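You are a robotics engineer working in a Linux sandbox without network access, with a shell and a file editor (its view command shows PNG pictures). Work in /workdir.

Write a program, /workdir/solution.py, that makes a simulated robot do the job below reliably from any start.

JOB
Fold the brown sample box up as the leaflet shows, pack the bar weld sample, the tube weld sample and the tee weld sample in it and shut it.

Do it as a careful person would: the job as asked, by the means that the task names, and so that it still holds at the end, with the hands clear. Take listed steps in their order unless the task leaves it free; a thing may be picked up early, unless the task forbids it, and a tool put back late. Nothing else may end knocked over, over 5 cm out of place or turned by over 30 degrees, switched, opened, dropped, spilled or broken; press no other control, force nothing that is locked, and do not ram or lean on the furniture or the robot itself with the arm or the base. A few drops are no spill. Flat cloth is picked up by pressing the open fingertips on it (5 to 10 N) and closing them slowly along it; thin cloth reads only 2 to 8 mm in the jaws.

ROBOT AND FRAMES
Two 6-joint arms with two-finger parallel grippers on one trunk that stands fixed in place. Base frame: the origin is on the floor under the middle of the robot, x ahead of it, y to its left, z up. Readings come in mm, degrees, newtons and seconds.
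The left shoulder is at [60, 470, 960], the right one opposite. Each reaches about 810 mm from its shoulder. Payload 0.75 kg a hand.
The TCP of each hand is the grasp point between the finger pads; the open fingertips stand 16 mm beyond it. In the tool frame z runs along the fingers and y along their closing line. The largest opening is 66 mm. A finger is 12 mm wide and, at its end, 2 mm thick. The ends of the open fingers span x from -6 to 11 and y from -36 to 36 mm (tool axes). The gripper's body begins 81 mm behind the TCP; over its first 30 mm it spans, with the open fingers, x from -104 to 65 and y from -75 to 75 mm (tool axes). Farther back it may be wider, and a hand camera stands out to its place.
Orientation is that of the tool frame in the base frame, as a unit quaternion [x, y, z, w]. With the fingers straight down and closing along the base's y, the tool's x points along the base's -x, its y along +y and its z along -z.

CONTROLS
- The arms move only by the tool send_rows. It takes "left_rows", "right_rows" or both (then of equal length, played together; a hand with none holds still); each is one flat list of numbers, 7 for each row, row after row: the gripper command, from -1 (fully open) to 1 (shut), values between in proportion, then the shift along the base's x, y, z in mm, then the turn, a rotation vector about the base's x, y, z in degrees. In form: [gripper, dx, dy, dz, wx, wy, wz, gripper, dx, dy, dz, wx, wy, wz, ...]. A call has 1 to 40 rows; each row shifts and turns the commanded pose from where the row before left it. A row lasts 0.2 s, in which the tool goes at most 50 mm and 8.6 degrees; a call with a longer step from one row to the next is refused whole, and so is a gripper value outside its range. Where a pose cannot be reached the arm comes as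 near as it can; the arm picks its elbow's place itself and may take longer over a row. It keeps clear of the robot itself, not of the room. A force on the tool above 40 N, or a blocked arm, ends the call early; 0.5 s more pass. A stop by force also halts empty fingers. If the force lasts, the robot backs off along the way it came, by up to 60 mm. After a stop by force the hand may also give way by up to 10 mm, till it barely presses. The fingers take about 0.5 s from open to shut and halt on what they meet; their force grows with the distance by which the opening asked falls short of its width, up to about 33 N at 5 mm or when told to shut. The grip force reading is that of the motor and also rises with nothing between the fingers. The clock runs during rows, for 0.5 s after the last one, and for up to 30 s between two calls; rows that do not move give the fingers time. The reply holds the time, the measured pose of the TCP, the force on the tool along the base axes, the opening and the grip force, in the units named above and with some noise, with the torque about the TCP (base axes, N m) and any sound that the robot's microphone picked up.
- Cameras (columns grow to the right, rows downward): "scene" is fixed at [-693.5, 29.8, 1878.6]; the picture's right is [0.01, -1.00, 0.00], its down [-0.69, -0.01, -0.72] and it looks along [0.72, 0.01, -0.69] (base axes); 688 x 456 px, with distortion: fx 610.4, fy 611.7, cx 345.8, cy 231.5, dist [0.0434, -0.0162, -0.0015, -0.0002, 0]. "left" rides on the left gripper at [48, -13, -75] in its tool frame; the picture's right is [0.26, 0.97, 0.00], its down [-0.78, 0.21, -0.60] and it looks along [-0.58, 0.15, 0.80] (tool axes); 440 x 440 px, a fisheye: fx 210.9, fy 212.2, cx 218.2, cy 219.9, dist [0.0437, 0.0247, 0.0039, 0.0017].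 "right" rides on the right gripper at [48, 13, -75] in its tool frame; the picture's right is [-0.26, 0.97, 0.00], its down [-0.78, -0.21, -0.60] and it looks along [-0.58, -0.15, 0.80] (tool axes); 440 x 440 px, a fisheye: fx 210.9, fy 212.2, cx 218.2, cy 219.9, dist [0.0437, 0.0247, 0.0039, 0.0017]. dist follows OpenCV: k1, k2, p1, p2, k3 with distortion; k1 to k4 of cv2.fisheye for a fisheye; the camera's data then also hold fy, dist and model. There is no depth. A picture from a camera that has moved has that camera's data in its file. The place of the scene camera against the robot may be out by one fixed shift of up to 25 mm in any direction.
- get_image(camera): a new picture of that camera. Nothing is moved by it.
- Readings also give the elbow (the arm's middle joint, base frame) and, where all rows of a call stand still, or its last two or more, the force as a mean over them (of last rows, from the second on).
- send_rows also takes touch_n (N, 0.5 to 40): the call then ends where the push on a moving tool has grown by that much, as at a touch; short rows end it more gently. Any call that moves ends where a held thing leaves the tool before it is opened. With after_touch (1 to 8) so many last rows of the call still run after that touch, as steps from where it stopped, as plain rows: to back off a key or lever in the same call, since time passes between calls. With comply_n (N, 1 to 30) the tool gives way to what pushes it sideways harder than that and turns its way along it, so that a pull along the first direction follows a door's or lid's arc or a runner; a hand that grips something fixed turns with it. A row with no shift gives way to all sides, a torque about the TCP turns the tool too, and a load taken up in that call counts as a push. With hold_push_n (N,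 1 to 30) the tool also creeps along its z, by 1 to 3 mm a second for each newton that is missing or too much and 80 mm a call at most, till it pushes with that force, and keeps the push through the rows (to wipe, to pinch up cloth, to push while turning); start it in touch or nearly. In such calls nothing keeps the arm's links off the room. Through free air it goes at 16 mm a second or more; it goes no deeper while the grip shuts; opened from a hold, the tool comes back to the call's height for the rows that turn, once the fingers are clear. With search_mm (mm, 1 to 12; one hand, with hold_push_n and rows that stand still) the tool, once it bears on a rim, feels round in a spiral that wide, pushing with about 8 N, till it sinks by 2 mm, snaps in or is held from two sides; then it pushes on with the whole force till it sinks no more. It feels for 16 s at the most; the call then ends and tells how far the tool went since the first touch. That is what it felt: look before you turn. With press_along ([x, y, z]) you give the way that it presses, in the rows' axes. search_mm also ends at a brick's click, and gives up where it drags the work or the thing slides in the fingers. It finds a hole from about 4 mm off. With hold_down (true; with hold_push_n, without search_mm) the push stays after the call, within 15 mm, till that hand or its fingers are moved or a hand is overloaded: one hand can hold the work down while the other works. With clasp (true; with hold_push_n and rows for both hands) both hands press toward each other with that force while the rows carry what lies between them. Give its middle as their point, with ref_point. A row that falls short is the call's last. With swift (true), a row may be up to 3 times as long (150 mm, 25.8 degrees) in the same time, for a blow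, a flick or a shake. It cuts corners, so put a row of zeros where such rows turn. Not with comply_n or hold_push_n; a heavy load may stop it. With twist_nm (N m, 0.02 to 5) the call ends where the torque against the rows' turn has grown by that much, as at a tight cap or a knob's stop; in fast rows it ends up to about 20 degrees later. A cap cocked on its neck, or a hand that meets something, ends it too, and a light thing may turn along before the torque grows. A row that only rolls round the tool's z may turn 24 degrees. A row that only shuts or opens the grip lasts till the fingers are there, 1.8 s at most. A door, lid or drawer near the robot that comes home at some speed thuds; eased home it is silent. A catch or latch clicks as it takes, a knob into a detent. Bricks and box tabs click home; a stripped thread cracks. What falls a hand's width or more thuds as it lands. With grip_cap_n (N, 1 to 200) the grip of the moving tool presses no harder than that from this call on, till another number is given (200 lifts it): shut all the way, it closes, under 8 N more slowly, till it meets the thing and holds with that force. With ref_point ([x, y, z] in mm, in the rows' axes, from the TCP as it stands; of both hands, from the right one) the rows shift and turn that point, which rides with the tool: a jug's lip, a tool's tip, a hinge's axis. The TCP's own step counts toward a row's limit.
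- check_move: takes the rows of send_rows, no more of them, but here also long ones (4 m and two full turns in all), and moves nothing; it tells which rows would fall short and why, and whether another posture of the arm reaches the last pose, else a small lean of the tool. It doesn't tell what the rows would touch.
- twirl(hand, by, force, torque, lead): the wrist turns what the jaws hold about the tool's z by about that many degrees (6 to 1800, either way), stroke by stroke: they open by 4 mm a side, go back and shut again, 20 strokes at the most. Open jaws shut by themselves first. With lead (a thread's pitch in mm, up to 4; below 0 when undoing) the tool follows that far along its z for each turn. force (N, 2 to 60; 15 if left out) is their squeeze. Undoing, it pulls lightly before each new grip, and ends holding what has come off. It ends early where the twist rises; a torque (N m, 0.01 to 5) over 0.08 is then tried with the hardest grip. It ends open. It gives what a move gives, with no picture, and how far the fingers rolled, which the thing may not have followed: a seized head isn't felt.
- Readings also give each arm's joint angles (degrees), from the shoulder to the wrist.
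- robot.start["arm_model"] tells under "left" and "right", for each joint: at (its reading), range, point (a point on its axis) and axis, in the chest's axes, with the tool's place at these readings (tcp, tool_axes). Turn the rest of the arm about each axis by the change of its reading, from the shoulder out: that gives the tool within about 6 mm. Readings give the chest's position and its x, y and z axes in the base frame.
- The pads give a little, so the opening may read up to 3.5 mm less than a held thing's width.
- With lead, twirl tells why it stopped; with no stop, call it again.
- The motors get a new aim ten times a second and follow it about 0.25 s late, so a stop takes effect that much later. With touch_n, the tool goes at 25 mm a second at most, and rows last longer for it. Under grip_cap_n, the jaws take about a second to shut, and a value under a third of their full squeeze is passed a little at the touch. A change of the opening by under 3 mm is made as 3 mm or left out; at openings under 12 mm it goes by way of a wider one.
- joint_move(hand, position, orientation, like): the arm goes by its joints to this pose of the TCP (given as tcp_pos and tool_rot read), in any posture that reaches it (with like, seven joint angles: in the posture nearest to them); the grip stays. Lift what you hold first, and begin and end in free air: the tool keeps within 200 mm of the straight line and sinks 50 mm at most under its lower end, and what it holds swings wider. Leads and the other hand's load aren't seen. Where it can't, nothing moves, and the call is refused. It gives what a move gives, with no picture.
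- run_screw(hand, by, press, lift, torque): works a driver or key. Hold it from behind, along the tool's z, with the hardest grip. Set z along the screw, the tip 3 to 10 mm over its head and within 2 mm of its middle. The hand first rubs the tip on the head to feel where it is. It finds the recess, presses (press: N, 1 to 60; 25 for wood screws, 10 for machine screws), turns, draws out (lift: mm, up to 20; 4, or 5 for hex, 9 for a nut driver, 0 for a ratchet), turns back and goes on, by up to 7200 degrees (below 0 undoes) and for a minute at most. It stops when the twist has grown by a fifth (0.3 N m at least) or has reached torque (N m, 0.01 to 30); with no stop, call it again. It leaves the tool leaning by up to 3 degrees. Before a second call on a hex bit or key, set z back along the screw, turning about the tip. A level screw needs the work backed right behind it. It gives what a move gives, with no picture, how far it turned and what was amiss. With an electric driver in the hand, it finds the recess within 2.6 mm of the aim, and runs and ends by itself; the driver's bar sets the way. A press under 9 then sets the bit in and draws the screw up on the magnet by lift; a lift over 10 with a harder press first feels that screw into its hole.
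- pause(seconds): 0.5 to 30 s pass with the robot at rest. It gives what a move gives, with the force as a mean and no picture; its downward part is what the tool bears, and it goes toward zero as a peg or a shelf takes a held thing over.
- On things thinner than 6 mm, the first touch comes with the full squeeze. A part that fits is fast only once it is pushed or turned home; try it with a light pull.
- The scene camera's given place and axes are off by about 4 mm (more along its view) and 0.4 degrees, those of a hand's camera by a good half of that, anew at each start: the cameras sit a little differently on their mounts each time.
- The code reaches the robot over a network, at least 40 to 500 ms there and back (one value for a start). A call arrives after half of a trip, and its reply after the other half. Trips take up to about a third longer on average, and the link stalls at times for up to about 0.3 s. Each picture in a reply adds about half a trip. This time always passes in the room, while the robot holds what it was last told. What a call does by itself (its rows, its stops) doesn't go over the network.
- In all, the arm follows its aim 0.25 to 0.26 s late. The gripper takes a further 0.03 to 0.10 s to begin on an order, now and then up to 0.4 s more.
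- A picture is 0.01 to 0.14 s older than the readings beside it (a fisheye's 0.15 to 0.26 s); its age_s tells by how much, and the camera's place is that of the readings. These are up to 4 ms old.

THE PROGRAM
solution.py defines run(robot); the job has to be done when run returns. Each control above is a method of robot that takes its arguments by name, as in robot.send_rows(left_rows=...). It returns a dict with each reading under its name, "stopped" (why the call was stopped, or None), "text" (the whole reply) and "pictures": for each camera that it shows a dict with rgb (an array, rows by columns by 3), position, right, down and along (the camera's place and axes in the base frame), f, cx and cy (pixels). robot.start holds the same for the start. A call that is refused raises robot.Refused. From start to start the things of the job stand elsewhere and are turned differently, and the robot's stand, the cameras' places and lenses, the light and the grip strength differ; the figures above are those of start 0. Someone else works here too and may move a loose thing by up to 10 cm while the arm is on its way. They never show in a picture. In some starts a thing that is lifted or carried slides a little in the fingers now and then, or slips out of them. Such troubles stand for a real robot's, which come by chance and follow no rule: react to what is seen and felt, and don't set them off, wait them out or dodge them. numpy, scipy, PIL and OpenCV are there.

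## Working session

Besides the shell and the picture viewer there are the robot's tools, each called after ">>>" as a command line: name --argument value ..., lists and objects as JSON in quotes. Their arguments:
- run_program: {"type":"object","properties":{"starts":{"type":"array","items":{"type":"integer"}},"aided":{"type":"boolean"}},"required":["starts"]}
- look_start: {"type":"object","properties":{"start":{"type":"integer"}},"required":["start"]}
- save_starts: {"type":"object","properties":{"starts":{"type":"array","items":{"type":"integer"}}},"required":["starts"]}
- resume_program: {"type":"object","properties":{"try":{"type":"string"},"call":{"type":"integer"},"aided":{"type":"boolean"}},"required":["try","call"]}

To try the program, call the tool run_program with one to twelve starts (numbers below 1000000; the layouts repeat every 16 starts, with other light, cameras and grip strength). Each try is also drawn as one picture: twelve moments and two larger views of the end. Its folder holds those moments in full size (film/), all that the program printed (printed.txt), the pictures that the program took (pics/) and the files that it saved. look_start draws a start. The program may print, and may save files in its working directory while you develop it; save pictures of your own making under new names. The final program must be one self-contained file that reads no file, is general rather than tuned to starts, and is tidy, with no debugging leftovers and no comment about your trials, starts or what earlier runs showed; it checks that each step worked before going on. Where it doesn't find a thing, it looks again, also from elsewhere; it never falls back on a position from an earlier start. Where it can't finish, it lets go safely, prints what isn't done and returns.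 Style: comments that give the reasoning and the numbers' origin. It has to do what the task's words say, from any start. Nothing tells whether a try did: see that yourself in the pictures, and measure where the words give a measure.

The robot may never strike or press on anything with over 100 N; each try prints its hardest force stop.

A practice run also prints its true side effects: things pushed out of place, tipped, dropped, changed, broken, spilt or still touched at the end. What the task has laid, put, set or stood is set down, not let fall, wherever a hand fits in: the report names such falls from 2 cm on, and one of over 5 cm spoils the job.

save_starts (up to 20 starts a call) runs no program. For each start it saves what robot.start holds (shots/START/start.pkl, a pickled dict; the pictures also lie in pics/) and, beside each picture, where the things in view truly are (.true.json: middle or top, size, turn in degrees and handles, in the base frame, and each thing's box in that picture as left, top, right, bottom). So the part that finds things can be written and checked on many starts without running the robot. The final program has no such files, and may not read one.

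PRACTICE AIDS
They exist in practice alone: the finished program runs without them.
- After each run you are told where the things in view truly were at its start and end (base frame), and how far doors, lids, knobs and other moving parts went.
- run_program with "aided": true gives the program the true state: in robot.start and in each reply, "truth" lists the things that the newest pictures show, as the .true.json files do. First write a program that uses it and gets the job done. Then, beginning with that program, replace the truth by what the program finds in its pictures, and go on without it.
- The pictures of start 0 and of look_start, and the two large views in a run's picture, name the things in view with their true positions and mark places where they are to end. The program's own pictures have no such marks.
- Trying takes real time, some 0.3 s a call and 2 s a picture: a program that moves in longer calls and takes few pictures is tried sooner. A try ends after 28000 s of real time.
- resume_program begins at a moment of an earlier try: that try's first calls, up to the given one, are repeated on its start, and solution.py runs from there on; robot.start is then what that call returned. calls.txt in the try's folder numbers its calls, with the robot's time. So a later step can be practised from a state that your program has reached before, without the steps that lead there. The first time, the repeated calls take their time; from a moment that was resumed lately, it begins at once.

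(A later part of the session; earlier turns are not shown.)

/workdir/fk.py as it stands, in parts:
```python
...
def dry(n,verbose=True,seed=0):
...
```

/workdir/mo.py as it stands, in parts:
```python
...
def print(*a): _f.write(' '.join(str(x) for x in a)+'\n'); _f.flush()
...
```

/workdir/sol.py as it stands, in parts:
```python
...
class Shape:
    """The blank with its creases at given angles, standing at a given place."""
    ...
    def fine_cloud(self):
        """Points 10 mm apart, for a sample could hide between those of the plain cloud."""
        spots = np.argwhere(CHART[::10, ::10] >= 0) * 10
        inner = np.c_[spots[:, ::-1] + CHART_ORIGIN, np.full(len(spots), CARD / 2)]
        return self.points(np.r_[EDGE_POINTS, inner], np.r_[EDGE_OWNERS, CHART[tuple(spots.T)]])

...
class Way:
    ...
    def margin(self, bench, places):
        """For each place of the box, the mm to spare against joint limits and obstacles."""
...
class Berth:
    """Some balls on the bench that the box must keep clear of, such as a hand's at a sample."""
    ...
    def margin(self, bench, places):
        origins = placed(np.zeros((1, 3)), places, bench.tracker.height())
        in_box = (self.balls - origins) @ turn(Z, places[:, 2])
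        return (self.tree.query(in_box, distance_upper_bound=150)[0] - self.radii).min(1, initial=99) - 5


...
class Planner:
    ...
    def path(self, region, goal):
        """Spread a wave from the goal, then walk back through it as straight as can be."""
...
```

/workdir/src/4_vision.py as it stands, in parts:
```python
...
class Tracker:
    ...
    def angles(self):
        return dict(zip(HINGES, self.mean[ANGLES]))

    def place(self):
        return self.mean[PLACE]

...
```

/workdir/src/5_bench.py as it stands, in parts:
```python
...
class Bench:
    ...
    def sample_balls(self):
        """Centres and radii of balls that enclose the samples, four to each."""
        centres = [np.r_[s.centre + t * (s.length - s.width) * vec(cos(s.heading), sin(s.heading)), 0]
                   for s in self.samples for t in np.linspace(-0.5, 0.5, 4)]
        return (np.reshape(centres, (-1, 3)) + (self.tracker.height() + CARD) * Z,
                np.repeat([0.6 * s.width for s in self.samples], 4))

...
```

```bash
cd /workdir && cat src/1_geometry.py src/2_arm.py; cat build.sh all.sh ed.py
```

```text
"""Fold the mailer box, pack the three weld samples in it and shut it.

The hand cameras follow a hinged model of the blank; the same fit calibrates
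the arms.  Before every step the program looks, checks that a hand can do the
step where the box lies, and slides the box elsewhere if none can.  Folded card
springs back, so each crease is bent well past the angle that it has to keep.

Units are mm, degrees, newtons and seconds.  The box frame has its origin on
the bench under the middle of the box floor, y toward the lid and z up.
"""
import itertools
import re
from collections import namedtuple
from contextlib import contextmanager
from functools import cached_property

import cv2
import numpy as np
from scipy import ndimage
from scipy.spatial import cKDTree
from scipy.spatial.transform import Rotation

X, Y, Z = np.eye(3)
NO_FORCE = np.zeros(3)
SIDES = ("left", "right")


class Setback(Exception):
    """A step did not go as planned; it may be tried again."""


class OutOfReach(Exception):
    """The box cannot be brought to where a step can be done."""


class GiveUp(Exception):
    """The job cannot be finished."""


# ---------------------------------------------------------------- geometry

def vec(*values):
    return np.array(values, float)


def sin(angle):
    return np.sin(np.radians(angle))


def cos(angle):
    return np.cos(np.radians(angle))


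def atan2(y, x):
    return np.degrees(np.arctan2(y, x))


def wrap(angle):
    return (angle + 180) % 360 - 180


def norm(v):
    return np.sqrt(np.einsum("...i,...i", v, v))


def unit(v):
    return v / (norm(v)[..., None] + 1e-12)


def steps(count):
    """Fractions of a way, without its start and with its end."""
    count = max(1, int(np.ceil(count)))
    return np.arange(1, count + 1) / count


def turn(axis, angle):
    """Matrix of a turn about a unit axis; an array of angles gives a stack."""
    x, y, z = axis
    cross = np.array([[0, -z, y], [z, 0, -x], [-y, x, 0]])
    angle = np.asarray(angle, float)[..., None, None]
    return np.eye(3) + sin(angle) * cross + (1 - cos(angle)) * (cross @ cross)


def turn_by(rotation_vector):
    return turn(unit(rotation_vector), norm(rotation_vector))


def rotation_vector(matrix):
    return Rotation.from_matrix(matrix).as_rotvec(degrees=True)


def tool_axes(along, closing):
    """Tool orientation with the fingers along one way, closing along another."""
    z = unit(along)
    y = unit(closing - z * (closing @ z))
    return np.column_stack([np.cross(y, z), y, z])


# Links as in robot.start["arm_model"].  The upper arm is bent by KINK.  Joints
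# are heading, shoulder, elbow, roll, pitch and spin, for both arms alike.
SHOULDER = {"left": vec(60, 470, 960), "right": vec(60, -470, 960)}
UPPER_ARM, FOREARM, HAND, KINK = 305.85, 300.0, 200.0, 11.23
TIP = vec(2, 0, 16)  # middle of the fingertips in the tool frame

# The joints' ranges less 5 degrees for their offsets.  Elbow and pitch also
# stay away from straight, where rows fall short or the forearm whips round.
JOINT_LOW = vec(-170, -60, 41, -168, 14, -168)
JOINT_HIGH = vec(170, 66, 160, 168, 120, 168)
MM_PER_DEGREE = vec(5, 4, 1.7, 2, 3, 2)  # shift of the work that uses a degree up


def forward(side, q):
    """Tip, tool axes, and each joint's axis and place for joint angles q."""
    heading = turn(Z, q[0])
    shoulder = SHOULDER[side]
    elbow = shoulder + UPPER_ARM * heading @ vec(sin(q[1] + KINK), 0, cos(q[1] + KINK))
    forearm = heading @ turn(Y, q[1] + q[2])
    wrist = elbow + FOREARM * forearm[:, 2]
    rolled = forearm @ turn(Z, q[3])
    tool = rolled @ turn(Y, q[4]) @ turn(Z, q[5])
    axes = np.array([Z, heading[:, 1], heading[:, 1], forearm[:, 2], rolled[:, 1], tool[:, 2]])
    places = np.array([shoulder, shoulder, elbow, wrist, wrist, wrist])
    return wrist + tool @ (TIP + HAND * Z), tool, axes, places


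def inverse(side, tip, tool):
    """Joint angles, elbow up, for a tip pose or a stack of them."""
    wrist = tip - tool @ (TIP + HAND * Z) - SHOULDER[side]
    out, up, far = norm(wrist[..., :2]), wrist[..., 2], norm(wrist)
    inner = (UPPER_ARM ** 2 + far ** 2 - FOREARM ** 2) / (2 * UPPER_ARM * far)
    upper = atan2(out, up) - np.degrees(np.arccos(np.clip(inner, -1, 1)))
    fore = atan2(out - UPPER_ARM * sin(upper), up - UPPER_ARM * cos(upper))
    heading = atan2(wrist[..., 1], wrist[..., 0])
    local = np.swapaxes(turn(Z, heading) @ turn(Y, fore), -1, -2) @ tool
    return np.stack([heading, upper - KINK, fore - upper + KINK,
                     atan2(local[..., 1, 2], local[..., 0, 2]),
                     np.degrees(np.arccos(np.clip(local[..., 2, 2], -1, 1))),
                     atan2(local[..., 2, 1], -local[..., 2, 0])], -1)


def nearest_joints(side, tip, tool):
    return np.clip(inverse(side, tip, tool), JOINT_LOW - 3, JOINT_HIGH + 3)


def joint_margin(q):
    """Roughly how many mm the work may shift before a joint runs out."""
    return (np.minimum(q - JOINT_LOW, JOINT_HIGH - q) * MM_PER_DEGREE).min(-1)


# -------------------------------------------------------------------- arms

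OPEN = 66
PAD_GIVE = 1.5   # by which a moderate grip reads less than the thing's width
FULL_GRIP = 200  # as grip_cap_n, this lifts the cap

# Where the fingertips are to be, their opening, and the force they are to exert.
Pose = namedtuple("Pose", "tip tool gap push", defaults=(OPEN, NO_FORCE))

# The joints are springs with friction.  Fitted to commands and readings, in
# degrees: the lag from friction, its growth and the sag per N m of the arm's
# own weight, and the give per N m of a push.
LAG = vec(0.28, 0, 0.15, 0.22, 0.05, 0.3)
LAG_PER_NM = vec(0, 0.09, 0.06, 0, 0.1, 0)
SAG_PER_NM = vec(0, 0.14, 0.17, 0, 0.06, 0)
GIVE_PER_NM = vec(0.72, 0.24, 0.26, 1.15, 1.04, 2.9)


def own_weight(tool, axes, places):
    """Torque in N m that the links (about 0.8 kg each) put on each joint."""
    shoulder, _, elbow, wrist = places[:4]
    links = ((2, shoulder + 0.68 * (elbow - shoulder), 0.8), (3, (elbow + wrist) / 2, 0.85),
             (6, wrist + tool @ vec(-10, 0, 100), 0.8))
    torque = np.zeros(6)
    for carriers, centre, mass in links:
        lever = np.cross(axes[:carriers], centre - places[:carriers])
        torque[:carriers] -= lever[:, 2] * 9.81e-3 * mass
    return torque


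class Link:
    """The robot's calls, with the latest readings and a count of clicks heard."""

    def __init__(self, robot):
        self.robot, self.readings, self.clicks, self.arms = robot, robot.start, 0, []

    def move(self, name, **arguments):
        try:
            self.readings = getattr(self.robot, name)(**arguments)
        except self.robot.Refused as refusal:
            raise Setback(f"{name} was refused: {refusal}") from None
        for line in self.readings["text"].splitlines():
            if line.startswith("heard"):
                self.clicks += line.count("click")
        return self.readings

    def wait(self, seconds):
        self.move("pause", seconds=seconds)


class Arm:
    """One arm, moved in true coordinates.

    The force readings are mostly friction, so pushes are not felt for: each
    joint is told to go as far past its aim as the push will bend it back.
    """

    def __init__(self, link, side):
        self.link, self.side = link, side
        link.arms.append(self)
        self.offsets = np.zeros(6)  # true less read joint angles; the tracker sets them
        self.lead = np.zeros(6)     # the way each joint last moved, -1 to 1
        self.bias = np.zeros(6)     # what trim() has added to the commands
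        self.rise = 0               # mm by which the bench feels higher than it looks
        self.gap, self.push, self.cap = OPEN, NO_FORCE, FULL_GRIP
        self.lose_command()

    def reading(self):
        tool = Rotation.from_quat(self.link.readings[self.side + "_tool_rot"]).as_matrix()
        return vec(*self.link.readings[self.side + "_tcp_pos"]), tool

    def joints(self):
        tcp, tool = self.reading()
        return inverse(self.side, tcp + tool @ TIP, tool) + self.offsets

    def opening(self):
        return self.link.readings[self.side + "_finger_gap"]

    def force(self):
        return norm(vec(*self.link.readings[self.side + "_wrist_force"]))

    def aimed(self):
        return Pose(*forward(self.side, self.aim)[:2], self.gap, self.push)

    def error(self):
        return forward(self.side, self.joints())[0] - self.aimed().tip

    def lose_command(self):
        """Rows add up from the commanded pose, which is now only roughly known."""
        self.command, self.aim, self.adrift = self.reading(), self.joints(), True
        self.push = NO_FORCE

    def regain_command(self):
        """A joint move, to be made in free air, sets the commanded pose outright."""
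        if self.adrift:
            tcp, tool = self.reading()
            self.link.move("joint_move", hand=self.side, position=tcp.tolist(),
                           orientation=Rotation.from_matrix(tool).as_quat().tolist(),
                           like=list(self.link.readings[self.side + "_joint angles"]))
            self.command, self.aim, self.adrift = (tcp, tool), self.joints(), False

    def order(self, q, firm=False):
        """The opening and TCP pose to command so that the joints truly come to q."""
        tip, tool, axes, places = forward(self.side, q)
        weight = own_weight(tool, axes, places)
        bend = np.cross(axes, tip - places) @ self.push / 1000 * GIVE_PER_NM
        # Friction opposes the last motion, or the push when that is meant to be firm.
        self.lead = np.clip(10 * bend if firm else self.lead + 10 * (q - self.aim), -1, 1)
        self.aim = q
        told = (q - self.offsets + self.bias + bend - SAG_PER_NM * weight
                + self.lead * (LAG + LAG_PER_NM * abs(weight)))
        tip, tool = forward(self.side, told)[:2]
        return self.gap, tip - tool @ TIP, tool

    def trace(self, poses, pace=25, least=1, firm=False):
        """Orders along straight lines: pace mm and 6 degrees a row, least rows a pose."""
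        orders = []
        for pose in poses:
            start = self.aimed()
            swing = rotation_vector(pose.tool @ start.tool.T)
            gap = start.gap or self.opening()
            for t in steps(max(least, norm(pose.tip - start.tip) / pace, norm(swing) / 6)):
                q = inverse(self.side, start.tip + (pose.tip - start.tip) * t,
                            turn_by(swing * t) @ start.tool)
                if joint_margin(q) < -20 or abs(q - self.aim).max() > 60:
                    self.lose_command()
                    raise Setback(f"the {self.side} arm would fall short")
                self.gap = pose.gap and gap + (pose.gap - gap) * t
                self.push = start.push + (pose.push - start.push) * t
                orders.append(self.order(q, firm))
        return orders

    def sweep(self, path):
        """Orders that run evenly by the joints through a list of joint angles."""
        orders = []
        for goal in path:
            start = self.aim
            marks = [forward(self.side, start + (goal - start) * t) for t in np.linspace(0, 1, 7)]
            rows = 6 * max(max(norm(b[0] - a[0]) / 45, norm(rotation_vector(b[1] @ a[1].T)) / 7.8)
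                           for a, b in zip(marks, marks[1:]))
            orders += [self.order(start + (goal - start) * t) for t in steps(rows)]
        return orders

    def rows(self, orders):
        """Rows for as many orders as fit in a call, and the order behind each row."""
        (tcp, tool), rows, owners = self.command, [], []
        for index, (gap, next_tcp, next_tool) in enumerate(orders):
            shift, swing = next_tcp - tcp, rotation_vector(next_tool @ tool.T)
            count = len(steps(max(norm(shift) / 49, norm(swing) / 8.5)))
            if len(owners) + count > 40:
                break
            rows += [1 - 2 * np.clip(gap / OPEN, 0, 1), *shift / count, *swing / count] * count
            owners += [index] * count
            tcp, tool = next_tcp, next_tool
        return [float(value) for value in rows], owners

    def send(self, orders, rest=0, cap=None):
        """Play orders, then stand still for rest rows; cap limits the squeeze."""
        orders = orders + orders[-1:] * rest
        options = {} if cap in (None, self.cap) else {"grip_cap_n": cap}
        self.cap = cap or self.cap
        restarts = 0
        while orders:
            rows, owners = self.rows(orders)
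            reply = self.link.move("send_rows", **{self.side + "_rows": rows}, **options)
            options, stopped = {}, reply["stopped"]
            # Any stop sets both hands' commanded poses to the measured ones.
            if stopped and "left the tool" in stopped and restarts < 3:
                # Card that rolls or slides between the jaws counts as lost; go on.
                row = re.search(r"row (\d+)", stopped)
                orders = orders[owners[min(int(row[1]), len(owners)) - 1] if row else owners[-1]:]
                restarts += 1
                for arm in self.link.arms:
                    arm.command, arm.adrift = arm.reading(), True
                    if arm is not self:
                        arm.send([arm.order(arm.aim)])
            elif stopped or "out of reach" in reply["text"]:
                for arm in self.link.arms if stopped else [self]:
                    arm.lose_command()
                raise Setback(stopped or f"the {self.side} arm fell short")
            else:
                self.command, orders = orders[owners[-1]][1:], orders[owners[-1] + 1:]

    def play(self, *poses, pace=25, least=1, firm=False, rest=0, cap=None):
        self.send(self.trace(poses, pace, least, firm), rest, cap)

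    def trim(self, tolerance=1.5):
        """In free air, take out what the readings show to be left of the error."""
        for _ in range(2):
            if norm(self.error()) < tolerance:
                break
            # A joint that fell short is told to go further; one that overshot only has to turn back.
            error = self.aim - self.joints()
            self.bias = self.bias + 0.8 * error * (error * self.lead > 0)
            self.lead = np.clip(self.lead + 8 * error, -1, 1)
            self.send([self.order(self.aim)], rest=1)

#!/bin/bash
cd /workdir; cat src/[1-8]_*.py > sol.py; python3 -c "import sol" && wc -l sol.py
#!/bin/bash
cd /workdir; export OMP_NUM_THREADS=1 OPENBLAS_NUM_THREADS=1; seq 0 15 | xargs -P2 -I{} sh -c 'python3 fk.py {} > /tmp/fk{}.txt 2>&1'
for n in $(seq 0 15); do python3 - $n <<'F'
import sys,re; t=open(f'/tmp/fk{sys.argv[1]}.txt').read(); w=t.split()
low=[];st=''
for x in w:
    if x[0]=='|': st=x
    m=re.fullmatch(r'[lr]+(-?\d+)',x)
    if m and int(m[1])<3: low.append(st+m[1])
print(*w[:2],'moves',t.count(' >'),'slides',t.count('SLIDE'),*low,re.sub('!The box is folded.*','ok',t[t.find('!'):].strip())[:200])
F
done
def sub(f,a,b):
    s=open(f).read(); assert s.count(a)==1,(f,a[:60],s.count(a)); open(f,'w').write(s.replace(a,b))
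def between(f,a,b,new):
    s=open(f).read(); i=s.index(a); j=s.index(b,i); open(f,'w').write(s[:i]+new+s[j:])
A,V,B,P,S,J=('/workdir/src/'+n+'.py' for n in '2_arm 4_vision 5_bench 6_planner 7_steps 8_job'.split())
```

```bash
cd /workdir && cat dv.py stub.py fk.py; cat s o; ls runs | tail -12; ls runs/061_start5; nproc; free -g
```

```text
"""Development harness: logs against the truth, saves states for resume. Not part of the final program."""
import os; os.environ['OMP_NUM_THREADS']=os.environ['OPENBLAS_NUM_THREADS']='1'
import pickle,glob,traceback,time,sys,numpy as np,cv2
cv2.setNumThreads(1)
import sol; from sol import *
OUT=open('out.txt','w'); TR=open('trace.txt','w')
def say(*a): print(*a,file=OUT,flush=True); print('#',*a,file=TR,flush=True)
NAME=lambda n:n.replace('brown sample box ','').replace('brown sample ','').replace('lid wing','wing').replace('lid flap','flap')
AB=lambda n:''.join(w[0] for w in n.split()) if ' ' in n else n
f0=lambda v:','.join(f'{x:.0f}' for x in v); f1=lambda v:','.join(f'{x:.1f}' for x in v)
class Proxy:
    def __init__(s,r): s.r=r; s.start=r.start; s.Refused=r.Refused; s.n=0; s.T={}; s.shown={}; s.job=None; s.time=0; s.note(r.start); s.pics=[]; s.servo=[]
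    def note(s,r):
        s.time=r.get('time',s.time)
        for t in r.get('truth') or []: s.T[NAME(t['name'])]=t
    def true(s): return {n:t['now'] for n,t in s.T.items() if 'now' in t}
    def place(s): b=s.T['box']; return vec(*b['centre'][:2],b['yaw'])
    def diff(s):
        if 'box' not in s.T: return ''
        v={AB(n):round(a) for n,a in s.true().items()}; b=s.T['box']; v['@']=f0(s.place())+(f"t{b['tilt']}" if b['tilt'] else '')
        v.update({n[:3]:f0([*t['centre'],t['yaw']]) for n,t in s.T.items() if 'weld' in n or n=='leaflet'})
        ch={k:a for k,a in v.items() if (a!=s.shown.get(k) if isinstance(a,str) else abs(a-s.shown.get(k,0))>1)}; s.shown.update(ch)
        return ' '.join(f'{k}={a}' for k,a in ch.items())
    def __getattr__(s,f):
        def call(**kw):
            r=getattr(s.r,f)(**kw); s.n+=1; s.note(r); fr=sys._getframe(1); names=[]
            while fr and len(names)<2:
                if fr.f_code.co_name not in ('move','send','play','wait','picture','w','call'): names.append(fr.f_code.co_name+(f':{fr.f_lineno}' if not names else ''))
                fr=fr.f_back
            L=f'{s.n} '+names[0]
            if f=='send_rows':
                h='left' if 'left_rows' in kw else 'right'; a=s.job.arms[h]; s.job.link.readings=r; B=turn(Z,s.job.tracker.place()[2])
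                L+=f" {h[0]} e{f0((forward(h,a.joints())[0]-a.aimed().tip)@B)} F{f0(vec(*r[h+'_wrist_force'])@B)} g{r[h+'_finger_gap']}"
                s.servo.append((h,a.aim.copy(),inverse(h,a.told[0]+a.told[1]@TIP,a.told[1])+a.offsets,a.joints(),a.push.copy(),a.lead.copy(),a.bias.copy(),names[0],vec(*r[h+'_wrist_force'])))
            if f=='get_image': s.pics.append((s.n,kw['camera'],r['pictures'][kw['camera']],dict(s.T),pickle.dumps(s.job.tracker.__dict__))); L+=f' pic{len(s.pics)-1}'
            ex=[l[:170] for l in r['text'].split('\n') if l.startswith('heard') or 'out of reach' in l]+([r['stopped'][:80]] if r['stopped'] else [])
            print(L,*ex,s.diff(),file=TR,flush=True)
            if ex and not(r['stopped'] and 'left the tool' in r['stopped']): print(' ',s.n,*ex,file=OUT,flush=True)
            return r
        return call
def wrapm(cls,name,before=None,after=None):
    f=getattr(cls,name)
    def w(self,*a,**k):
        if before: before(self,*a)
        r=f(self,*a,**k)
        if after: after(self,r,*a)
        return r
    setattr(cls,name,w)
KEEP=('tries','bends','graspable','packed','start')
def run(robot):
    P=Proxy(robot); S={}; resumed=robot.start['time']>0.5
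    if resumed:
        d=open('/workdir/cfg.txt').read().split(); old={}
        for f in [f for k in d for f in glob.glob(f'/workdir/runs/{k}*/states.pkl')]: old.update({(f,n):v for n,v in pickle.load(open(f,'rb')).items()})
        key=min(old,key=lambda k:abs(old[k]['time']-robot.start['time'])+norm(vec(*old[k]['readings']['left_tcp_pos'])-robot.start['left_tcp_pos'])); st=old[key]; P.start=st['start']; P.n=key[1]; P.T={**st['T'],**P.T}; say('resume',key,st['time'],robot.start['time'])
    job=P.job=Job(P); total=len(job.steps); start=P.start
    def dump():
        pickle.dump(S,open('states.pkl','wb')); pickle.dump(P.servo,open('servo.pkl','wb')); pickle.dump((job.mounts,P.pics),open('pics.pkl','wb'))
    def errs():
        if 'box' not in P.T: return f'@{f0(job.tracker.place())} '+' '.join(f'{AB(n)}={a:.0f}' for n,a in job.tracker.angles().items() if abs(a)>5)
        e=job.tracker.place()-P.place(); e[2]=wrap(e[2]); e[:2]=e[:2]@turn(Z,P.place()[2])[:2,:2]; A=job.tracker.angles(); st=job.steps[0] if job.steps else None
        mine=[getattr(st,'name','')]+{Latch:['front wall','wall top','inner wall'],BendBack:['back wall'],Shut:['back wall','lid']}.get(type(st),[])
        return f'@{f0(P.place())} e{f0(e)} '+' '.join(f'{AB(n)}={a:.0f}({A[n]-a:+.0f})' for n,a in P.true().items() if n in mine or abs(A[n]-a)>7)
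    def save(step):
        if hasattr(sol,'STOP') and sol.STOP(step): raise KeyboardInterrupt
        S[P.n]=dict(time=P.time,T=dict(P.T),start={**start,'pictures':{k:{**v,'rgb':0} for k,v in start['pictures'].items()}},readings={k:v for k,v in job.link.readings.items() if k!='pictures'},tracker=pickle.dumps(job.tracker.__dict__),
            bench=(job.bench.inside.astype('f2'),job.bench.standing.astype('f2'),[tuple(x) for x in job.bench.samples]),arms=pickle.dumps({h:{k:v for k,v in a.__dict__.items() if k!='link'} for h,a in job.arms.items()}),busy=job.busy,left=len(job.steps),
            step={k:(v-1 if k=='tries' else pickle.loads(pickle.dumps(v))) for k,v in step.__dict__.items() if k in KEEP}); dump()
        say(f"[{P.n}] {P.time:.0f}s {AB(getattr(step,'name',type(step).__name__))}#{step.tries}")
    for cls in (Fold,RaiseFront,TurnEar,Latch,BendBack,Pack,Shut): wrapm(cls,'act',before=save)
    wrapm(Arm,'order',after=lambda s,r,*a:setattr(s,'told',r[1:]))
    wrapm(Job,'look',after=lambda s,r,*a:say('  look',P.n,errs()))
    wrapm(Job,'confirm',after=lambda s,r,*a:print('#  confirm',errs(),file=TR,flush=True))
    wrapm(Tracker,'observe',after=lambda s,r,v,*a:r or say('  unexplained',P.n,a))
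    wrapm(Planner,'first_leg',after=lambda s,r,*a:say(f'  move {r[0].side[0]} {f0(job.tracker.place())} > {f0(r[1][-1])}'))
    wrapm(Job,'arrange',after=lambda s,r,need,*a:print('#  hands',[(h.arm.side[0],f0(h.way.origin),int(h.way.flip[0])) for h in r if hasattr(h.way,'origin')],f'{s.margins(need).max():.0f}',file=TR,flush=True))
    def surveyed(s,r):
        say('survey',P.n,errs(),f'h{s.tracker.height():.1f}',f1(s.arms['left'].offsets),f1(s.arms['right'].offsets),[f0([*k.centre,k.heading,k.length,k.width]) for k in s.bench.samples],[n[:3]+f0([*t['centre'][:2],t['yaw']]) for n,t in P.T.items() if 'weld' in n])
    wrapm(Job,'survey',after=surveyed); sol.print=lambda t:(say('!',P.n,t),print(t))
    if resumed:
        job.tracker.__dict__.update(pickle.loads(st['tracker'])); b=job.bench=Bench.__new__(Bench); b.tracker=job.tracker; b.inside,b.standing=(x.astype('f4') for x in st['bench'][:2]); b.set_samples([Sample(*x) for x in st['bench'][2]])
        for h,d in pickle.loads(st['arms']).items(): job.arms[h].__dict__.update(d)
        job.link.readings=st['readings']; job.busy=st['busy']; job.steps=job.steps[-st['left']:]; job.steps[0].__dict__.update(st['step']); job.survey=lambda:None
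    if os.path.exists('/workdir/tweak.py'): exec(open('/workdir/tweak.py').read(),{**vars(sol),'sol':sol,'job':job,'P':P,'say':say})
    try: job.run()
    except KeyboardInterrupt: say('stop')
    except Exception: say(traceback.format_exc()[-900:])
    finally: dump(); say('end',P.n,f'{P.time:.0f}s cpu{time.process_time():.0f}',' '.join(f'{AB(n)}={a:.0f}' for n,a in P.true().items()))
import sys; sys.path.insert(0,'/workdir')
def run(robot):
    import dv; dv.run(robot)
"""dry run of planner and steps on saved bench maps (dev only)"""
import sys,traceback,os; from tv import *; import sol
def truth(s):
    T={}
    for f in glob.glob(f'/workdir/shots/{s}/pics/*.true.json'):
        for t in json.load(open(f))['things']: T[t['name']]=t
    return T
class Fake:
    class Refused(Exception): pass
    def __init__(s,n): s.start=pickle.load(open(f'/workdir/shots/{n}/start.pkl','rb')); s.r=dict(s.start); s.r['text']=''; s.t=0; s.n=0
    def rep(s,dt): s.t+=dt+.3; s.n+=1; return dict(s.r)
    def joint_move(s,hand,position,orientation,like): return s.rep(1)
    def pause(s,seconds): return s.rep(seconds)
    def send_rows(s,grip_cap_n=None,**kw):
        (k,rows),=kw.items(); h=k[:-5]; rows=np.reshape(rows,(-1,7)); assert len(rows)<=40 and norm(rows[:,1:4]).max()<=50 and norm(rows[:,4:]).max()<=8.6
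        p=vec(*s.r[h+'_tcp_pos']); R=Rotation.from_quat(s.r[h+'_tool_rot']).as_matrix()
        for r in rows: p=p+r[1:4]; R=turn_by(r[4:])@R
        s.r[h+'_tcp_pos']=p; s.r[h+'_tool_rot']=Rotation.from_matrix(R).as_quat(); s.r[h+'_finger_gap']=max(33*(1-r[0]),s.grip); return s.rep(.5+.2*len(rows))
    grip=2
_p=Raise.pinch
def pinch(s,*a,**k):
    rb=s.job.link.robot; g=rb.grip; rb.grip=s.span
    try: _p(s,*a,**k)
    finally: rb.grip=g
Raise.pinch=pinch
def dry(n,verbose=True,seed=0):
    rng=np.random.default_rng(seed); rb=Fake(n); j=Job(rb); T=truth(n); b=T['brown sample box']; j.tracker.mean[PLACE]=*b['centre'][:2],b['yaw']; log=[]
    j.bench=Bench.__new__(Bench); j.bench.tracker=j.tracker; j.bench.inside,j.bench.standing=pickle.load(open(f'/workdir/maps/{n}.pkl','rb'))
    j.bench.set_samples([Sample(vec(*t['centre'][:2]),t['yaw'],t['size'][0]+6,t['size'][1]+8) for k,t in T.items() if 'weld' in k])
    j.survey=lambda:[j.park(a) for a in j.arms.values()]+[j.choose_first_side()]; j.confirm=lambda a:None; j.picture=lambda a:None; j.bench.spot_samples=lambda v:j.bench.samples; j.samples_in_tray=lambda:[]
    def look(afresh=False): j.view_of(j.arms[j.busy]); j.tracker.outcomes=[{}]; j.tracker.mean[PLACE]+=rng.normal(size=3)*(3,3,.7)
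    Shut.looks_shut=lambda s,afresh:True; SS=sol.slide_sample
    def ss(job,sample,swept):
        old=[tuple(x.centre) for x in job.bench.samples]; SS(job,sample,swept); new=[x.centre for x in job.bench.samples if tuple(x.centre) not in old][0]; log.append(f'SLIDE{job.busy[0]}({sample.centre[0]:.0f},{sample.centre[1]:.0f}>{new[0]:.0f},{new[1]:.0f})')
    sol.slide_sample=ss
    j.look=look; Hand.check_grip=lambda s,w:None; Arm.trim=lambda s,t=0:None; fs=Job.attempt; j.search=lambda n:None; P=Planner.first_leg; A=Job.arrange
    def leg(s,goal):
        g,p=P(s,goal); log.append(f'>{g.side[0]}({p[-1][0]:.0f},{p[-1][1]:.0f},{p[-1][2]:.0f})'); return g,p
    def arrange(need,park=True):
        hs=A(j,need,park); log.append(''.join(h.arm.side[0] for h in hs[:1 if not park else 2])+f'{j.margins(need).max():.0f}'); return hs
    def step(st):
        rb.grip=10 if isinstance(st,(Latch,Pack)) else 2; log.append('')==0 or getattr(j,'last',0) is st or setattr(j,'last',st) or log.append('|'+''.join(w[0] for w in getattr(st,'name',type(st).__name__).split())); fs(j,st)
    Planner.first_leg=leg; j.attempt=step; j.arrange=arrange; sol.print=lambda s:log.append('!'+s[:110]); t0=time.time()
    try: j.run()
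    except Exception: log.append(traceback.format_exc()[-330:])
    sol.slide_sample=SS; Planner.first_leg=P; print(n,f'{rb.t:.0f}s {rb.n}c cpu{time.time()-t0:.0f}',' '.join(filter(None,log))); return j
if __name__=='__main__':
    for n in sys.argv[1:]: dry(int(n))
#!/usr/bin/env python3
"""compact summary of runs: ./s 056"""
import sys,glob,re
for d in sorted(glob.glob(f'/workdir/runs/{sys.argv[1]}*/out.txt')):
    out=[]; cur=''; print('==',d.split('/')[-2])
    for l in open(d):
        l=l.rstrip()
        m=re.match(r'\[(\d+)\] (\d+)s (\S+)#(\d+)',l)
        if m: out.append(cur); cur=f'[{m[1]}]{m[3]}'; name=m[3]; res=''; continue
        if l.startswith('survey'): cur=' '.join(l.split()[:6]); name=''; continue
        if l.startswith('  move'): cur+=' m'; continue
        if l.startswith('  unexpl'): cur+='?'; continue
        if l.startswith('  look'):
            k=re.findall(r'(\w+)=(-?\d+)(?:\(([-+]\d+)\))?',l); keep={'Latch':('fw','wt','iw'),'BendBack':('bw',),'Shut':('bw','lid'),'Pack':()}.get(name,(name,))
            s=' '.join((f'{a}=' if a!=name else '')+b+(f'({c})' if c and abs(int(c))>4 else '') for a,b,c in k if a in keep or (c and abs(int(c))>10))
            cur=re.sub(r' >[^!]*?(?= m|$)','',cur) if cur.endswith(' m') else cur
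            cur+=' >'+s; continue
        if 'heard' in l: cur+=' '+l.split('heard: ')[1][:14]; continue
        if l.startswith('!'): cur+=' !'+re.sub(r'\(the readings.*|; looking again|To [^:]*: |Not done.*|the force on the tool passed its limit','',l[2:])[:90]; continue
        if re.match(r'  \d+ stopped',l): continue
        out.append(cur); cur=l[:400]
    print(' '.join(out+[cur]))
#!/bin/bash
for d in /workdir/runs/$1*/; do echo "== $(basename $d)"; cat $d/${2:-out}.txt; done
059_start6
060_start0
061_start0
061_start10
061_start2
061_start3
061_start5
061_start6
061_start7
061_start8
062_start5
063_start5
calls.txt
film
film.png
out.txt
pics
pics.pkl
printed.txt
servo.pkl
solution.py
states.pkl
trace.txt
2
               total        used        free      shared  buff/cache   available
Mem:               3           0           3           0           0           3
Swap:              0           0           0
```

```bash
cd /workdir && cat plan_view.py; cat /tmp/fk0.txt | cut -c1-1500; cat /tmp/fk10.txt | cut -c1-900; ls shots/0/pics
```

```text
"""top view of a dry run's moves: plan_view.py N first last"""
from fk import *
n,a,b=map(int,sys.argv[1:4]); tiles=[]; count=[0]
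def draw_state(job,places=(),extra=None):
    bn=job.bench; im=np.zeros((*bn.inside.shape,3),np.uint8); im[bn.inside>0]=(70,90,130); im[bn.standing<0]=220; im[bn.loose<0]=(255,255,255); im[:int((190-60)/5)]//=2
    im=cv2.resize(im,None,fx=2,fy=2,interpolation=cv2.INTER_NEAREST); px=lambda p:(int((p[1]+720)/2.5),int((p[0]-60)/2.5))
    for pl,col in [(job.tracker.place(),(230,170,90))]+[(p,(0,255,0)) for p in places]:
        for p in placed(Shape(job.tracker.angles()).points(EDGE_POINTS,EDGE_OWNERS),np.array([pl]),740)[0]: cv2.circle(im,px(p),0,col,-1)
    if extra is not None: cv2.line(im,px(extra[0]),px(extra[1]),(255,0,0),2)
    return np.ascontiguousarray(im[::-1,::-1][40:,40:-120])
J_=[None]; PM=Job.plan_move
def pm(s,need):
    r=PM(s,need); count[0]+=1
    if a<=count[0]<=b: tiles.append(draw_state(s,[r[1][-1]]))
    if count[0]>b: raise KeyboardInterrupt
    return r
Job.plan_move=pm
try: dry(n)
except KeyboardInterrupt: pass
while len(tiles)%3: tiles.append(tiles[0]*0)
cv2.imwrite('v/a.png',np.vstack([np.hstack(tiles[i:i+3]) for i in range(0,len(tiles),3)])[...,::-1])
0 579s 245c cpu73 |rs >l(328,284,-118) l31 l4 |ls >l(334,210,-155) l65 l45 |lbe >l(378,233,-164) lr22 |rbe lr25 |lfe lr3 |rfe >l(413,188,-149) lr8 |iw l34 l12 |fw l48 |L >l(389,77,10) SLIDEl(558,15>607,199) >l(524,-43,-192) SLIDEr(570,-138>570,-208) >l(524,-43,-192) SLIDEr(570,-208>619,-257) >l(524,-43,-192) SLIDEr(619,-257>570,-208) >l(524,-43,-192) SLIDEr(570,-208>619,-257) >l(524,-43,-192) SLIDEr(619,-257>570,-208) >l(524,-43,-192) SLIDEr(570,-208>619,-257) >l(524,-43,-192) SLIDEr(619,-257>570,-208) !To roll the inner wall over and latch it: the box does not go where it is moved; looking again. >l(538,-9,-176) SLIDEr(570,-208>619,-257) >l(538,-9,-176) SLIDEr(619,-257>570,-208) !Stopped: the box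 cannot be brought within reach. Not done: roll the inner wall over and latch it; fold up the 
10 1007s 392c cpu23 |rs l18 >l(323,229,26) l34 |ls >l(417,260,41) l73 l10 |lbe >l(405,287,33) lr6 |rbe >l(336,273,3) lr24 |lfe >l(381,152,10) SLIDEr(452,-31>586,-165) >l(381,152,10) lr23 |rfe >l(364,242,18) lr36 |iw l35 >l(319,304,4) l37 |fw l28 |L >l(329,246,6) rl25 |lw >l(523,199,66) l34 l9 |rw l58 l20 |f >l(391,119,2) l39 l42 |B l9 |P l54 r32 l6 |S lr20 !The box is folded, packed and shut.
000_left.json
000_left.png
000_left.true.json
000_right.json
000_right.png
000_right.true.json
000_scene.json
000_scene.png
000_scene.true.json
```

View /workdir/start0/pics/000_scene.png

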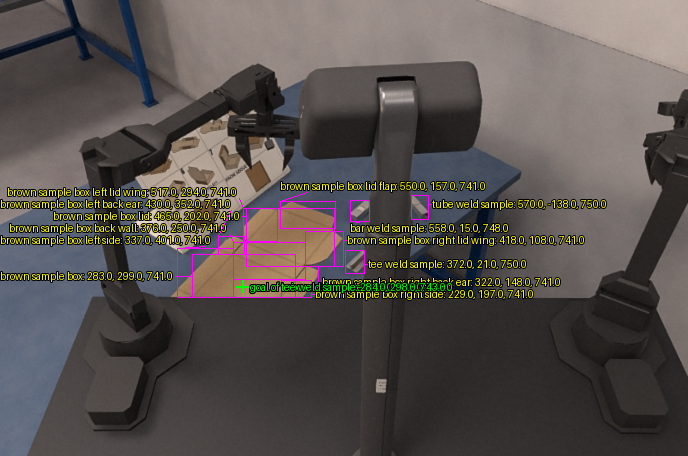

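```bash
cd /workdir && python3 plan_view.py 0 2 7 >/dev/null 2>&1; echo done
```

```text
done
```

View /workdir/v/a.png

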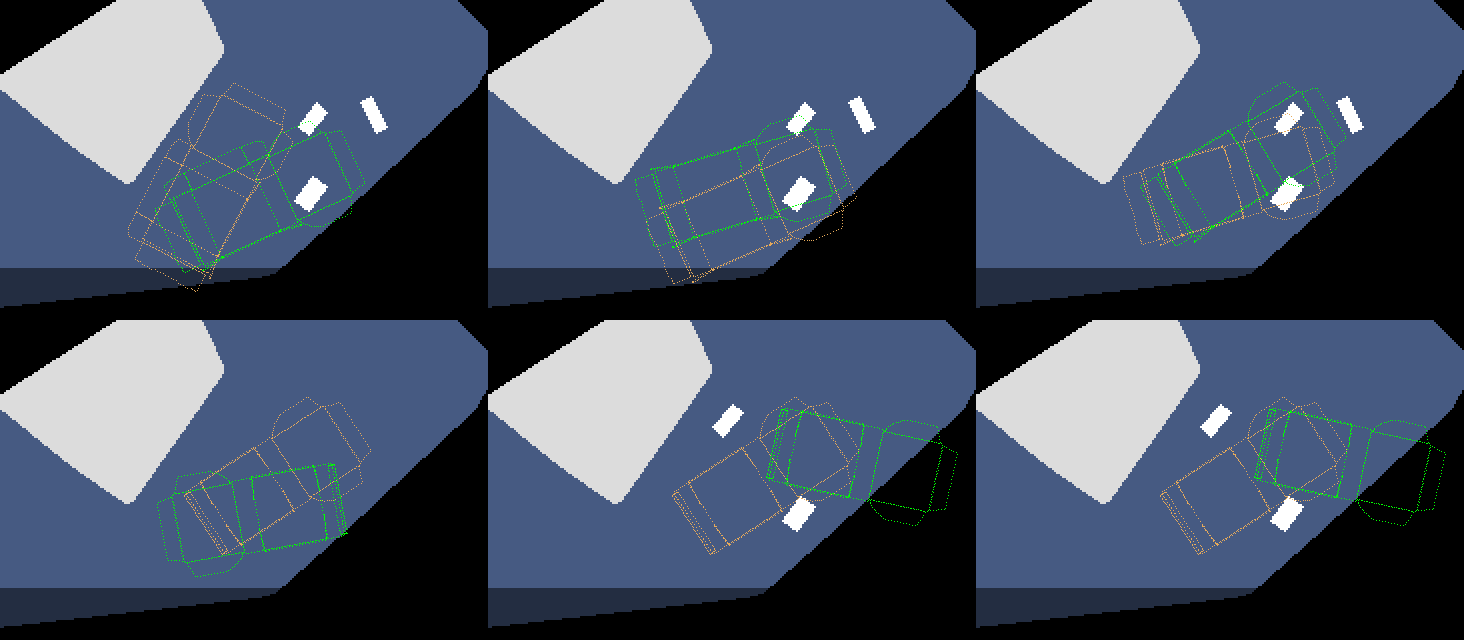

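```bash
cd /workdir && cat src/3_box.py
```

```text
# ----------------------------------------------------------------- the box

CARD = 3.0  # thickness; the hinges lie in its middle

# Panels of the flat blank, measured in pictures of it: name, parent, a point of
# the hinge, the way the panel extends from there, and its outline.  An angle is
# positive when the panel has been folded up and inward.
Panel = namedtuple("Panel", "name parent hinge outward outline")


def centred(name, parent, hinge_y, outward, right_half):
    half = np.array(right_half, float)
    return [Panel(name, parent, vec(0, hinge_y, CARD / 2), outward,
                  np.r_[half, half[::-1] * (-1, 1)])]


def paired(name, parent, hinge, outward, right_outline):
    outline = np.array(right_outline, float)
    return [Panel(f"{side} {name}", parent.format(side), vec(*hinge, CARD / 2) * (sign, 1, 1),
                  outward * (sign, 1, 1), (outline * (sign, 1))[::sign])
            for side, sign in (("right", 1), ("left", -1))]


PANELS = (
    centred("floor", None, 0, Y, [(91.5, 81.5), (91.5, -81.5)])
    + paired("side", "floor", (91.5, 0), X, [(91.5, 78.3), (140, 78.3), (140, -78.3), (91.5, -78.3)])
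    + paired("front ear", "{} side", (116, -78.3), -Y,
             [(94, -78.3), (138.5, -78.3), (137.7, -118), (129.5, -138.8), (94, -138.8)])
    + paired("back ear", "{} side", (116, 78.3), Y,
             [(94, 133.5), (129, 133.5), (137.7, 113), (138.5, 78.3), (94, 78.3)])
    + centred("front wall", "floor", -81.5, -Y, [(92, -81.5), (92, -129.6)])
    + centred("wall top", "front wall", -129.6, -Y, [(90, -129.6), (90, -136.5)])
    + centred("inner wall", "wall top", -136.5, -Y,
              [(87.5, -136.5), (87.5, -183), (69, -183), (67, -186), (35, -186), (33, -183)])
    + centred("back wall", "floor", 81.5, Y, [(92, 129.7), (92, 81.5)])
    + centred("lid", "back wall", 129.7, Y, [(87, 282), (87, 129.7)])
    + paired("wing", "lid", (87, 219), X,
             [(87, 276.5), (127, 260.5), (127, 179), (113.5, 154), (98.7, 138.2), (87, 133.5)])
    + centred("flap", "lid", 282, Y, [(72, 322.5), (82, 284)]))
PANEL = {panel.name: panel for panel in PANELS}
INDEX = {panel.name: index for index, panel in enumerate(PANELS)}
HINGES = [panel.name for panel in PANELS[1:]]
WIDTH = {panel.name: ((panel.outline - panel.hinge[:2]) @ panel.outward[:2]).max() for panel in PANELS}
CHART_ORIGIN = vec(-160, -200)


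def lineage(name):
    return lineage(PANEL[name].parent) + [name] if name else []


def chart_blank():
    """Which panel lies at each square mm of the flat blank; -1 for none."""
    chart = np.zeros((540, 320), np.uint8)
    for index, panel in enumerate(PANELS):
        cv2.fillPoly(chart, [np.round(panel.outline - CHART_ORIGIN).astype(np.int32)], index + 1)
    return chart.astype(int) - 1


def mark_edges(spacing, inset):
    """Points along the panels' outlines, with their outward normals and panels."""
    points, normals, owners = [], [], []
    for index, panel in enumerate(PANELS):
        for a, b in zip(panel.outline, np.roll(panel.outline, -1, 0)):
            length, along = norm(b - a), unit(b - a)
            if length > 12:
                for s in np.linspace(inset, length - inset, int(length / spacing) + 2):
                    points.append((*(a + along * s), CARD / 2))
                    normals.append((-along[1], along[0], 0))
                    owners.append(index)
    return np.array(points), np.array(normals), np.array(owners)


def mark_faces():
    """Points about 40 mm apart that stand for the whole card in collision checks."""
    points, _, owners = mark_edges(40, 0)
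    inner = np.array([(x, y, CARD / 2) for x in (-45, 0, 45) for y in (-40, 0, 40, 170, 210, 250)])
    points = np.r_[points, inner]
    owners = np.r_[owners, np.where(inner[:, 1] < 100, INDEX["floor"], INDEX["lid"])]
    kept = np.unique(np.round(points[:, :2] / 22), axis=0, return_index=True)[1]
    return points[kept], owners[kept]


CHART = chart_blank()
EDGE_POINTS, EDGE_NORMALS, EDGE_OWNERS = mark_edges(9, 3)
FACE_POINTS, FACE_OWNERS = mark_faces()
MOVED_BY = np.array([[hinge in lineage(panel.name) for hinge in HINGES] for panel in PANELS])

# Points where the card's outline shows from some eye.  along follows the edge,
# away leaves the card at right angles to the line of sight, and on_bench tells
# the edges that have no other panel behind them.
Outline = namedtuple("Outline", "points along away owners on_bench")


class Shape:
    """The blank with its creases at given angles, standing at a given place."""

    def __init__(self, angles, origin=np.zeros(3), yaw=0):
        self.axes, self.shifts = [turn(Z, yaw)], [origin]
        for panel in PANELS[1:]:
            axes, shift = self.axes[INDEX[panel.parent]], self.shifts[INDEX[panel.parent]]
            fold = turn((panel.outward[1], -panel.outward[0], 0), angles[panel.name])
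            self.axes.append(axes @ fold)
            self.shifts.append(shift + axes @ (panel.hinge - fold @ panel.hinge))
        self.axes, self.shifts = np.array(self.axes), np.array(self.shifts)

    def directions(self, flat, owners):
        return np.einsum("...ij,...j", self.axes[owners], flat)

    def points(self, flat, owners):
        return self.directions(flat, owners) + self.shifts[owners]

    def cloud(self):
        return self.points(FACE_POINTS, FACE_OWNERS)

    def fine_cloud(self):
        """Points 10 mm apart, for a sample could hide between those of the plain cloud."""
        spots = np.argwhere(CHART[::10, ::10] >= 0) * 10
        inner = np.c_[spots[:, ::-1] + CHART_ORIGIN, np.full(len(spots), CARD / 2)]
        return self.points(np.r_[EDGE_POINTS, inner], np.r_[EDGE_OWNERS, CHART[tuple(spots.T)]])

    def crossings(self, eye, points):
        """For each sight line and panel, how far along it they cross (1 at the point)."""
        start = np.einsum("kji,kj->ki", self.axes, eye - self.shifts)
        way = np.einsum("kji,nj->nki", self.axes, points - eye)
        depth = (CARD / 2 - start[:, 2]) / np.where(abs(way[..., 2]) < 1e-6, 1e-6, way[..., 2])
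        spot = start[:, :2] + depth[..., None] * way[..., :2] - CHART_ORIGIN + 0.5
        spot = np.clip(spot, 0, (319, 539)).astype(int)
        crossed = (CHART[spot[..., 1], spot[..., 0]] == np.arange(len(PANELS))) & (depth > 0)
        return np.where(crossed, depth, np.inf)

    def outline(self, eye):
        owners = EDGE_OWNERS
        middle, outward = self.points(EDGE_POINTS, owners), self.directions(EDGE_NORMALS, owners)
        face = self.axes[owners, :, 2]
        # The cut edge has two rims; the outline is the one where exactly one of
        # the adjoining surfaces faces the eye.
        sight = middle - eye
        rim = -np.sign((sight * face).sum(1) * (sight * outward).sum(1))[:, None] * face
        points, along = middle + rim * CARD / 2, np.cross(outward, face)
        away = unit(np.cross(along, sight))
        away *= np.sign((away * (outward + rim)).sum(1))[:, None]
        # Look 0.012 rad (2.5 pixels) past the edge for other card.
        depth = self.crossings(eye, points + away * 0.012 * norm(sight)[:, None]).min(1)
        seen = (depth > 1 + 8 / norm(sight)) & (norm(np.cross(along, unit(sight))) > 0.3)
        return Outline(points[seen], along[seen], away[seen], owners[seen], np.isinf(depth[seen]))
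```

```bash
cd /workdir && cat > /tmp/t.py <<'F'
import sys; sys.path.insert(0,'/workdir')
from fk import *
PM=Job.plan_move
def pm(s,need):
    r=PM(s,need)
    b=Berth(*s.bench.sample_balls(),Shape(s.tracker.angles()).fine_cloud())
    print(np.round(s.tracker.place()),len(s.bench.samples),np.round(b.margin(s.bench,np.array([s.tracker.place(),*r[1]]))), {k:round(v) for k,v in s.tracker.angles().items() if abs(v)>2},flush=True)
    pm.n+=1
    if pm.n>3: raise KeyboardInterrupt
    return r
pm.n=0
Job.plan_move=pm
try: dry(0)
except KeyboardInterrupt: pass
F
python3 /tmp/t.py; grep -n "def expect" -A22 src/4_vision.py; grep -n "def assume" -B1 -A25 src/4_vision.py
```

```text
[ 283.  299. -118.] 3 [32. 32. 20. 19.] {}
[ 334.  300. -118.] 3 [ 28.  16. -17. -21. -29. -29. -28.] {'right side': 86, 'right front ear': -8, 'right back ear': -8}
[ 303.  203. -156.] 3 [-29. -28. -29. -27. -28. -28.] {'right side': 86, 'left side': 86, 'right front ear': -8, 'left front ear': -8, 'right back ear': -8, 'left back ear': -8}
[ 383.  233. -164.] 3 [-28. -28. -26. -22.] {'right side': 86, 'left side': 86, 'right front ear': -8, 'left front ear': 85, 'right back ear': 85, 'left back ear': 85}
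173:    def expect(self, *outcomes, nudged=()):
174-        """Note that the box was handled; the first outcome is the intended one."""
175-        self.may_have_moved()
176-        self.outcomes = list(outcomes) or self.outcomes
177-        for name, slot in SLOT.items():
178-            self.mean[slot] = self.outcomes[0].get(name, self.mean[slot])
179-            if name not in self.locked and (name in nudged or abs(self.mean[slot]) > 3):
180-                self.cov[slot, slot] += (3 if name in nudged else 0.8) ** 2
181-
182-    def assume(self, angles, spread):
183-        """Take angles as known to within a spread, so that they need no search."""
184-        slots = [SLOT[name] for name in angles]
185-        self.mean[slots], self.outcomes = list(angles.values()), [{}]
186-        self.cov[slots], self.cov[:, slots] = 0, 0
187-        self.cov[slots, slots] = spread ** 2
188-
189-    def lock(self, angles):
190-        self.locked = angles
191-        self.assume(angles, 0.3)
192-
193-    def doubt(self, names):
194-        """Have the next view search for some creases afresh."""
195-        if not self.outcomes[0]:
181-
182:    def assume(self, angles, spread):
183-        """Take angles as known to within a spread, so that they need no search."""
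184-        slots = [SLOT[name] for name in angles]
185-        self.mean[slots], self.outcomes = list(angles.values()), [{}]
186-        self.cov[slots], self.cov[:, slots] = 0, 0
187-        self.cov[slots, slots] = spread ** 2
188-
189-    def lock(self, angles):
190-        self.locked = angles
191-        self.assume(angles, 0.3)
192-
193-    def doubt(self, names):
194-        """Have the next view search for some creases afresh."""
195-        if not self.outcomes[0]:
196-            self.outcomes = [{name: self.mean[SLOT[name]] for name in names if name not in self.locked}]
197-
198-    def wobble(self):
199-        """How far the points of the box's cloud may be out, for the doubt about its creases."""
200-        state = self.mean.copy()
201-        state[ANGLES] -= np.sqrt(self.cov.diagonal()[ANGLES]) + [15 * (name in self.outcomes[0]) for name in HINGES]
202-        return shape_of(state).cloud() - self.shape().cloud()
203-
204-    def slide(self, view, state, reach):
205-        """Shift and turn the box on a grid till its outline lies between card and bench."""
206-        outline = shape_of(state).outline(view.eye)
207-        points, away = outline.points[outline.on_bench][::2], outline.away[outline.on_bench][::2]
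```

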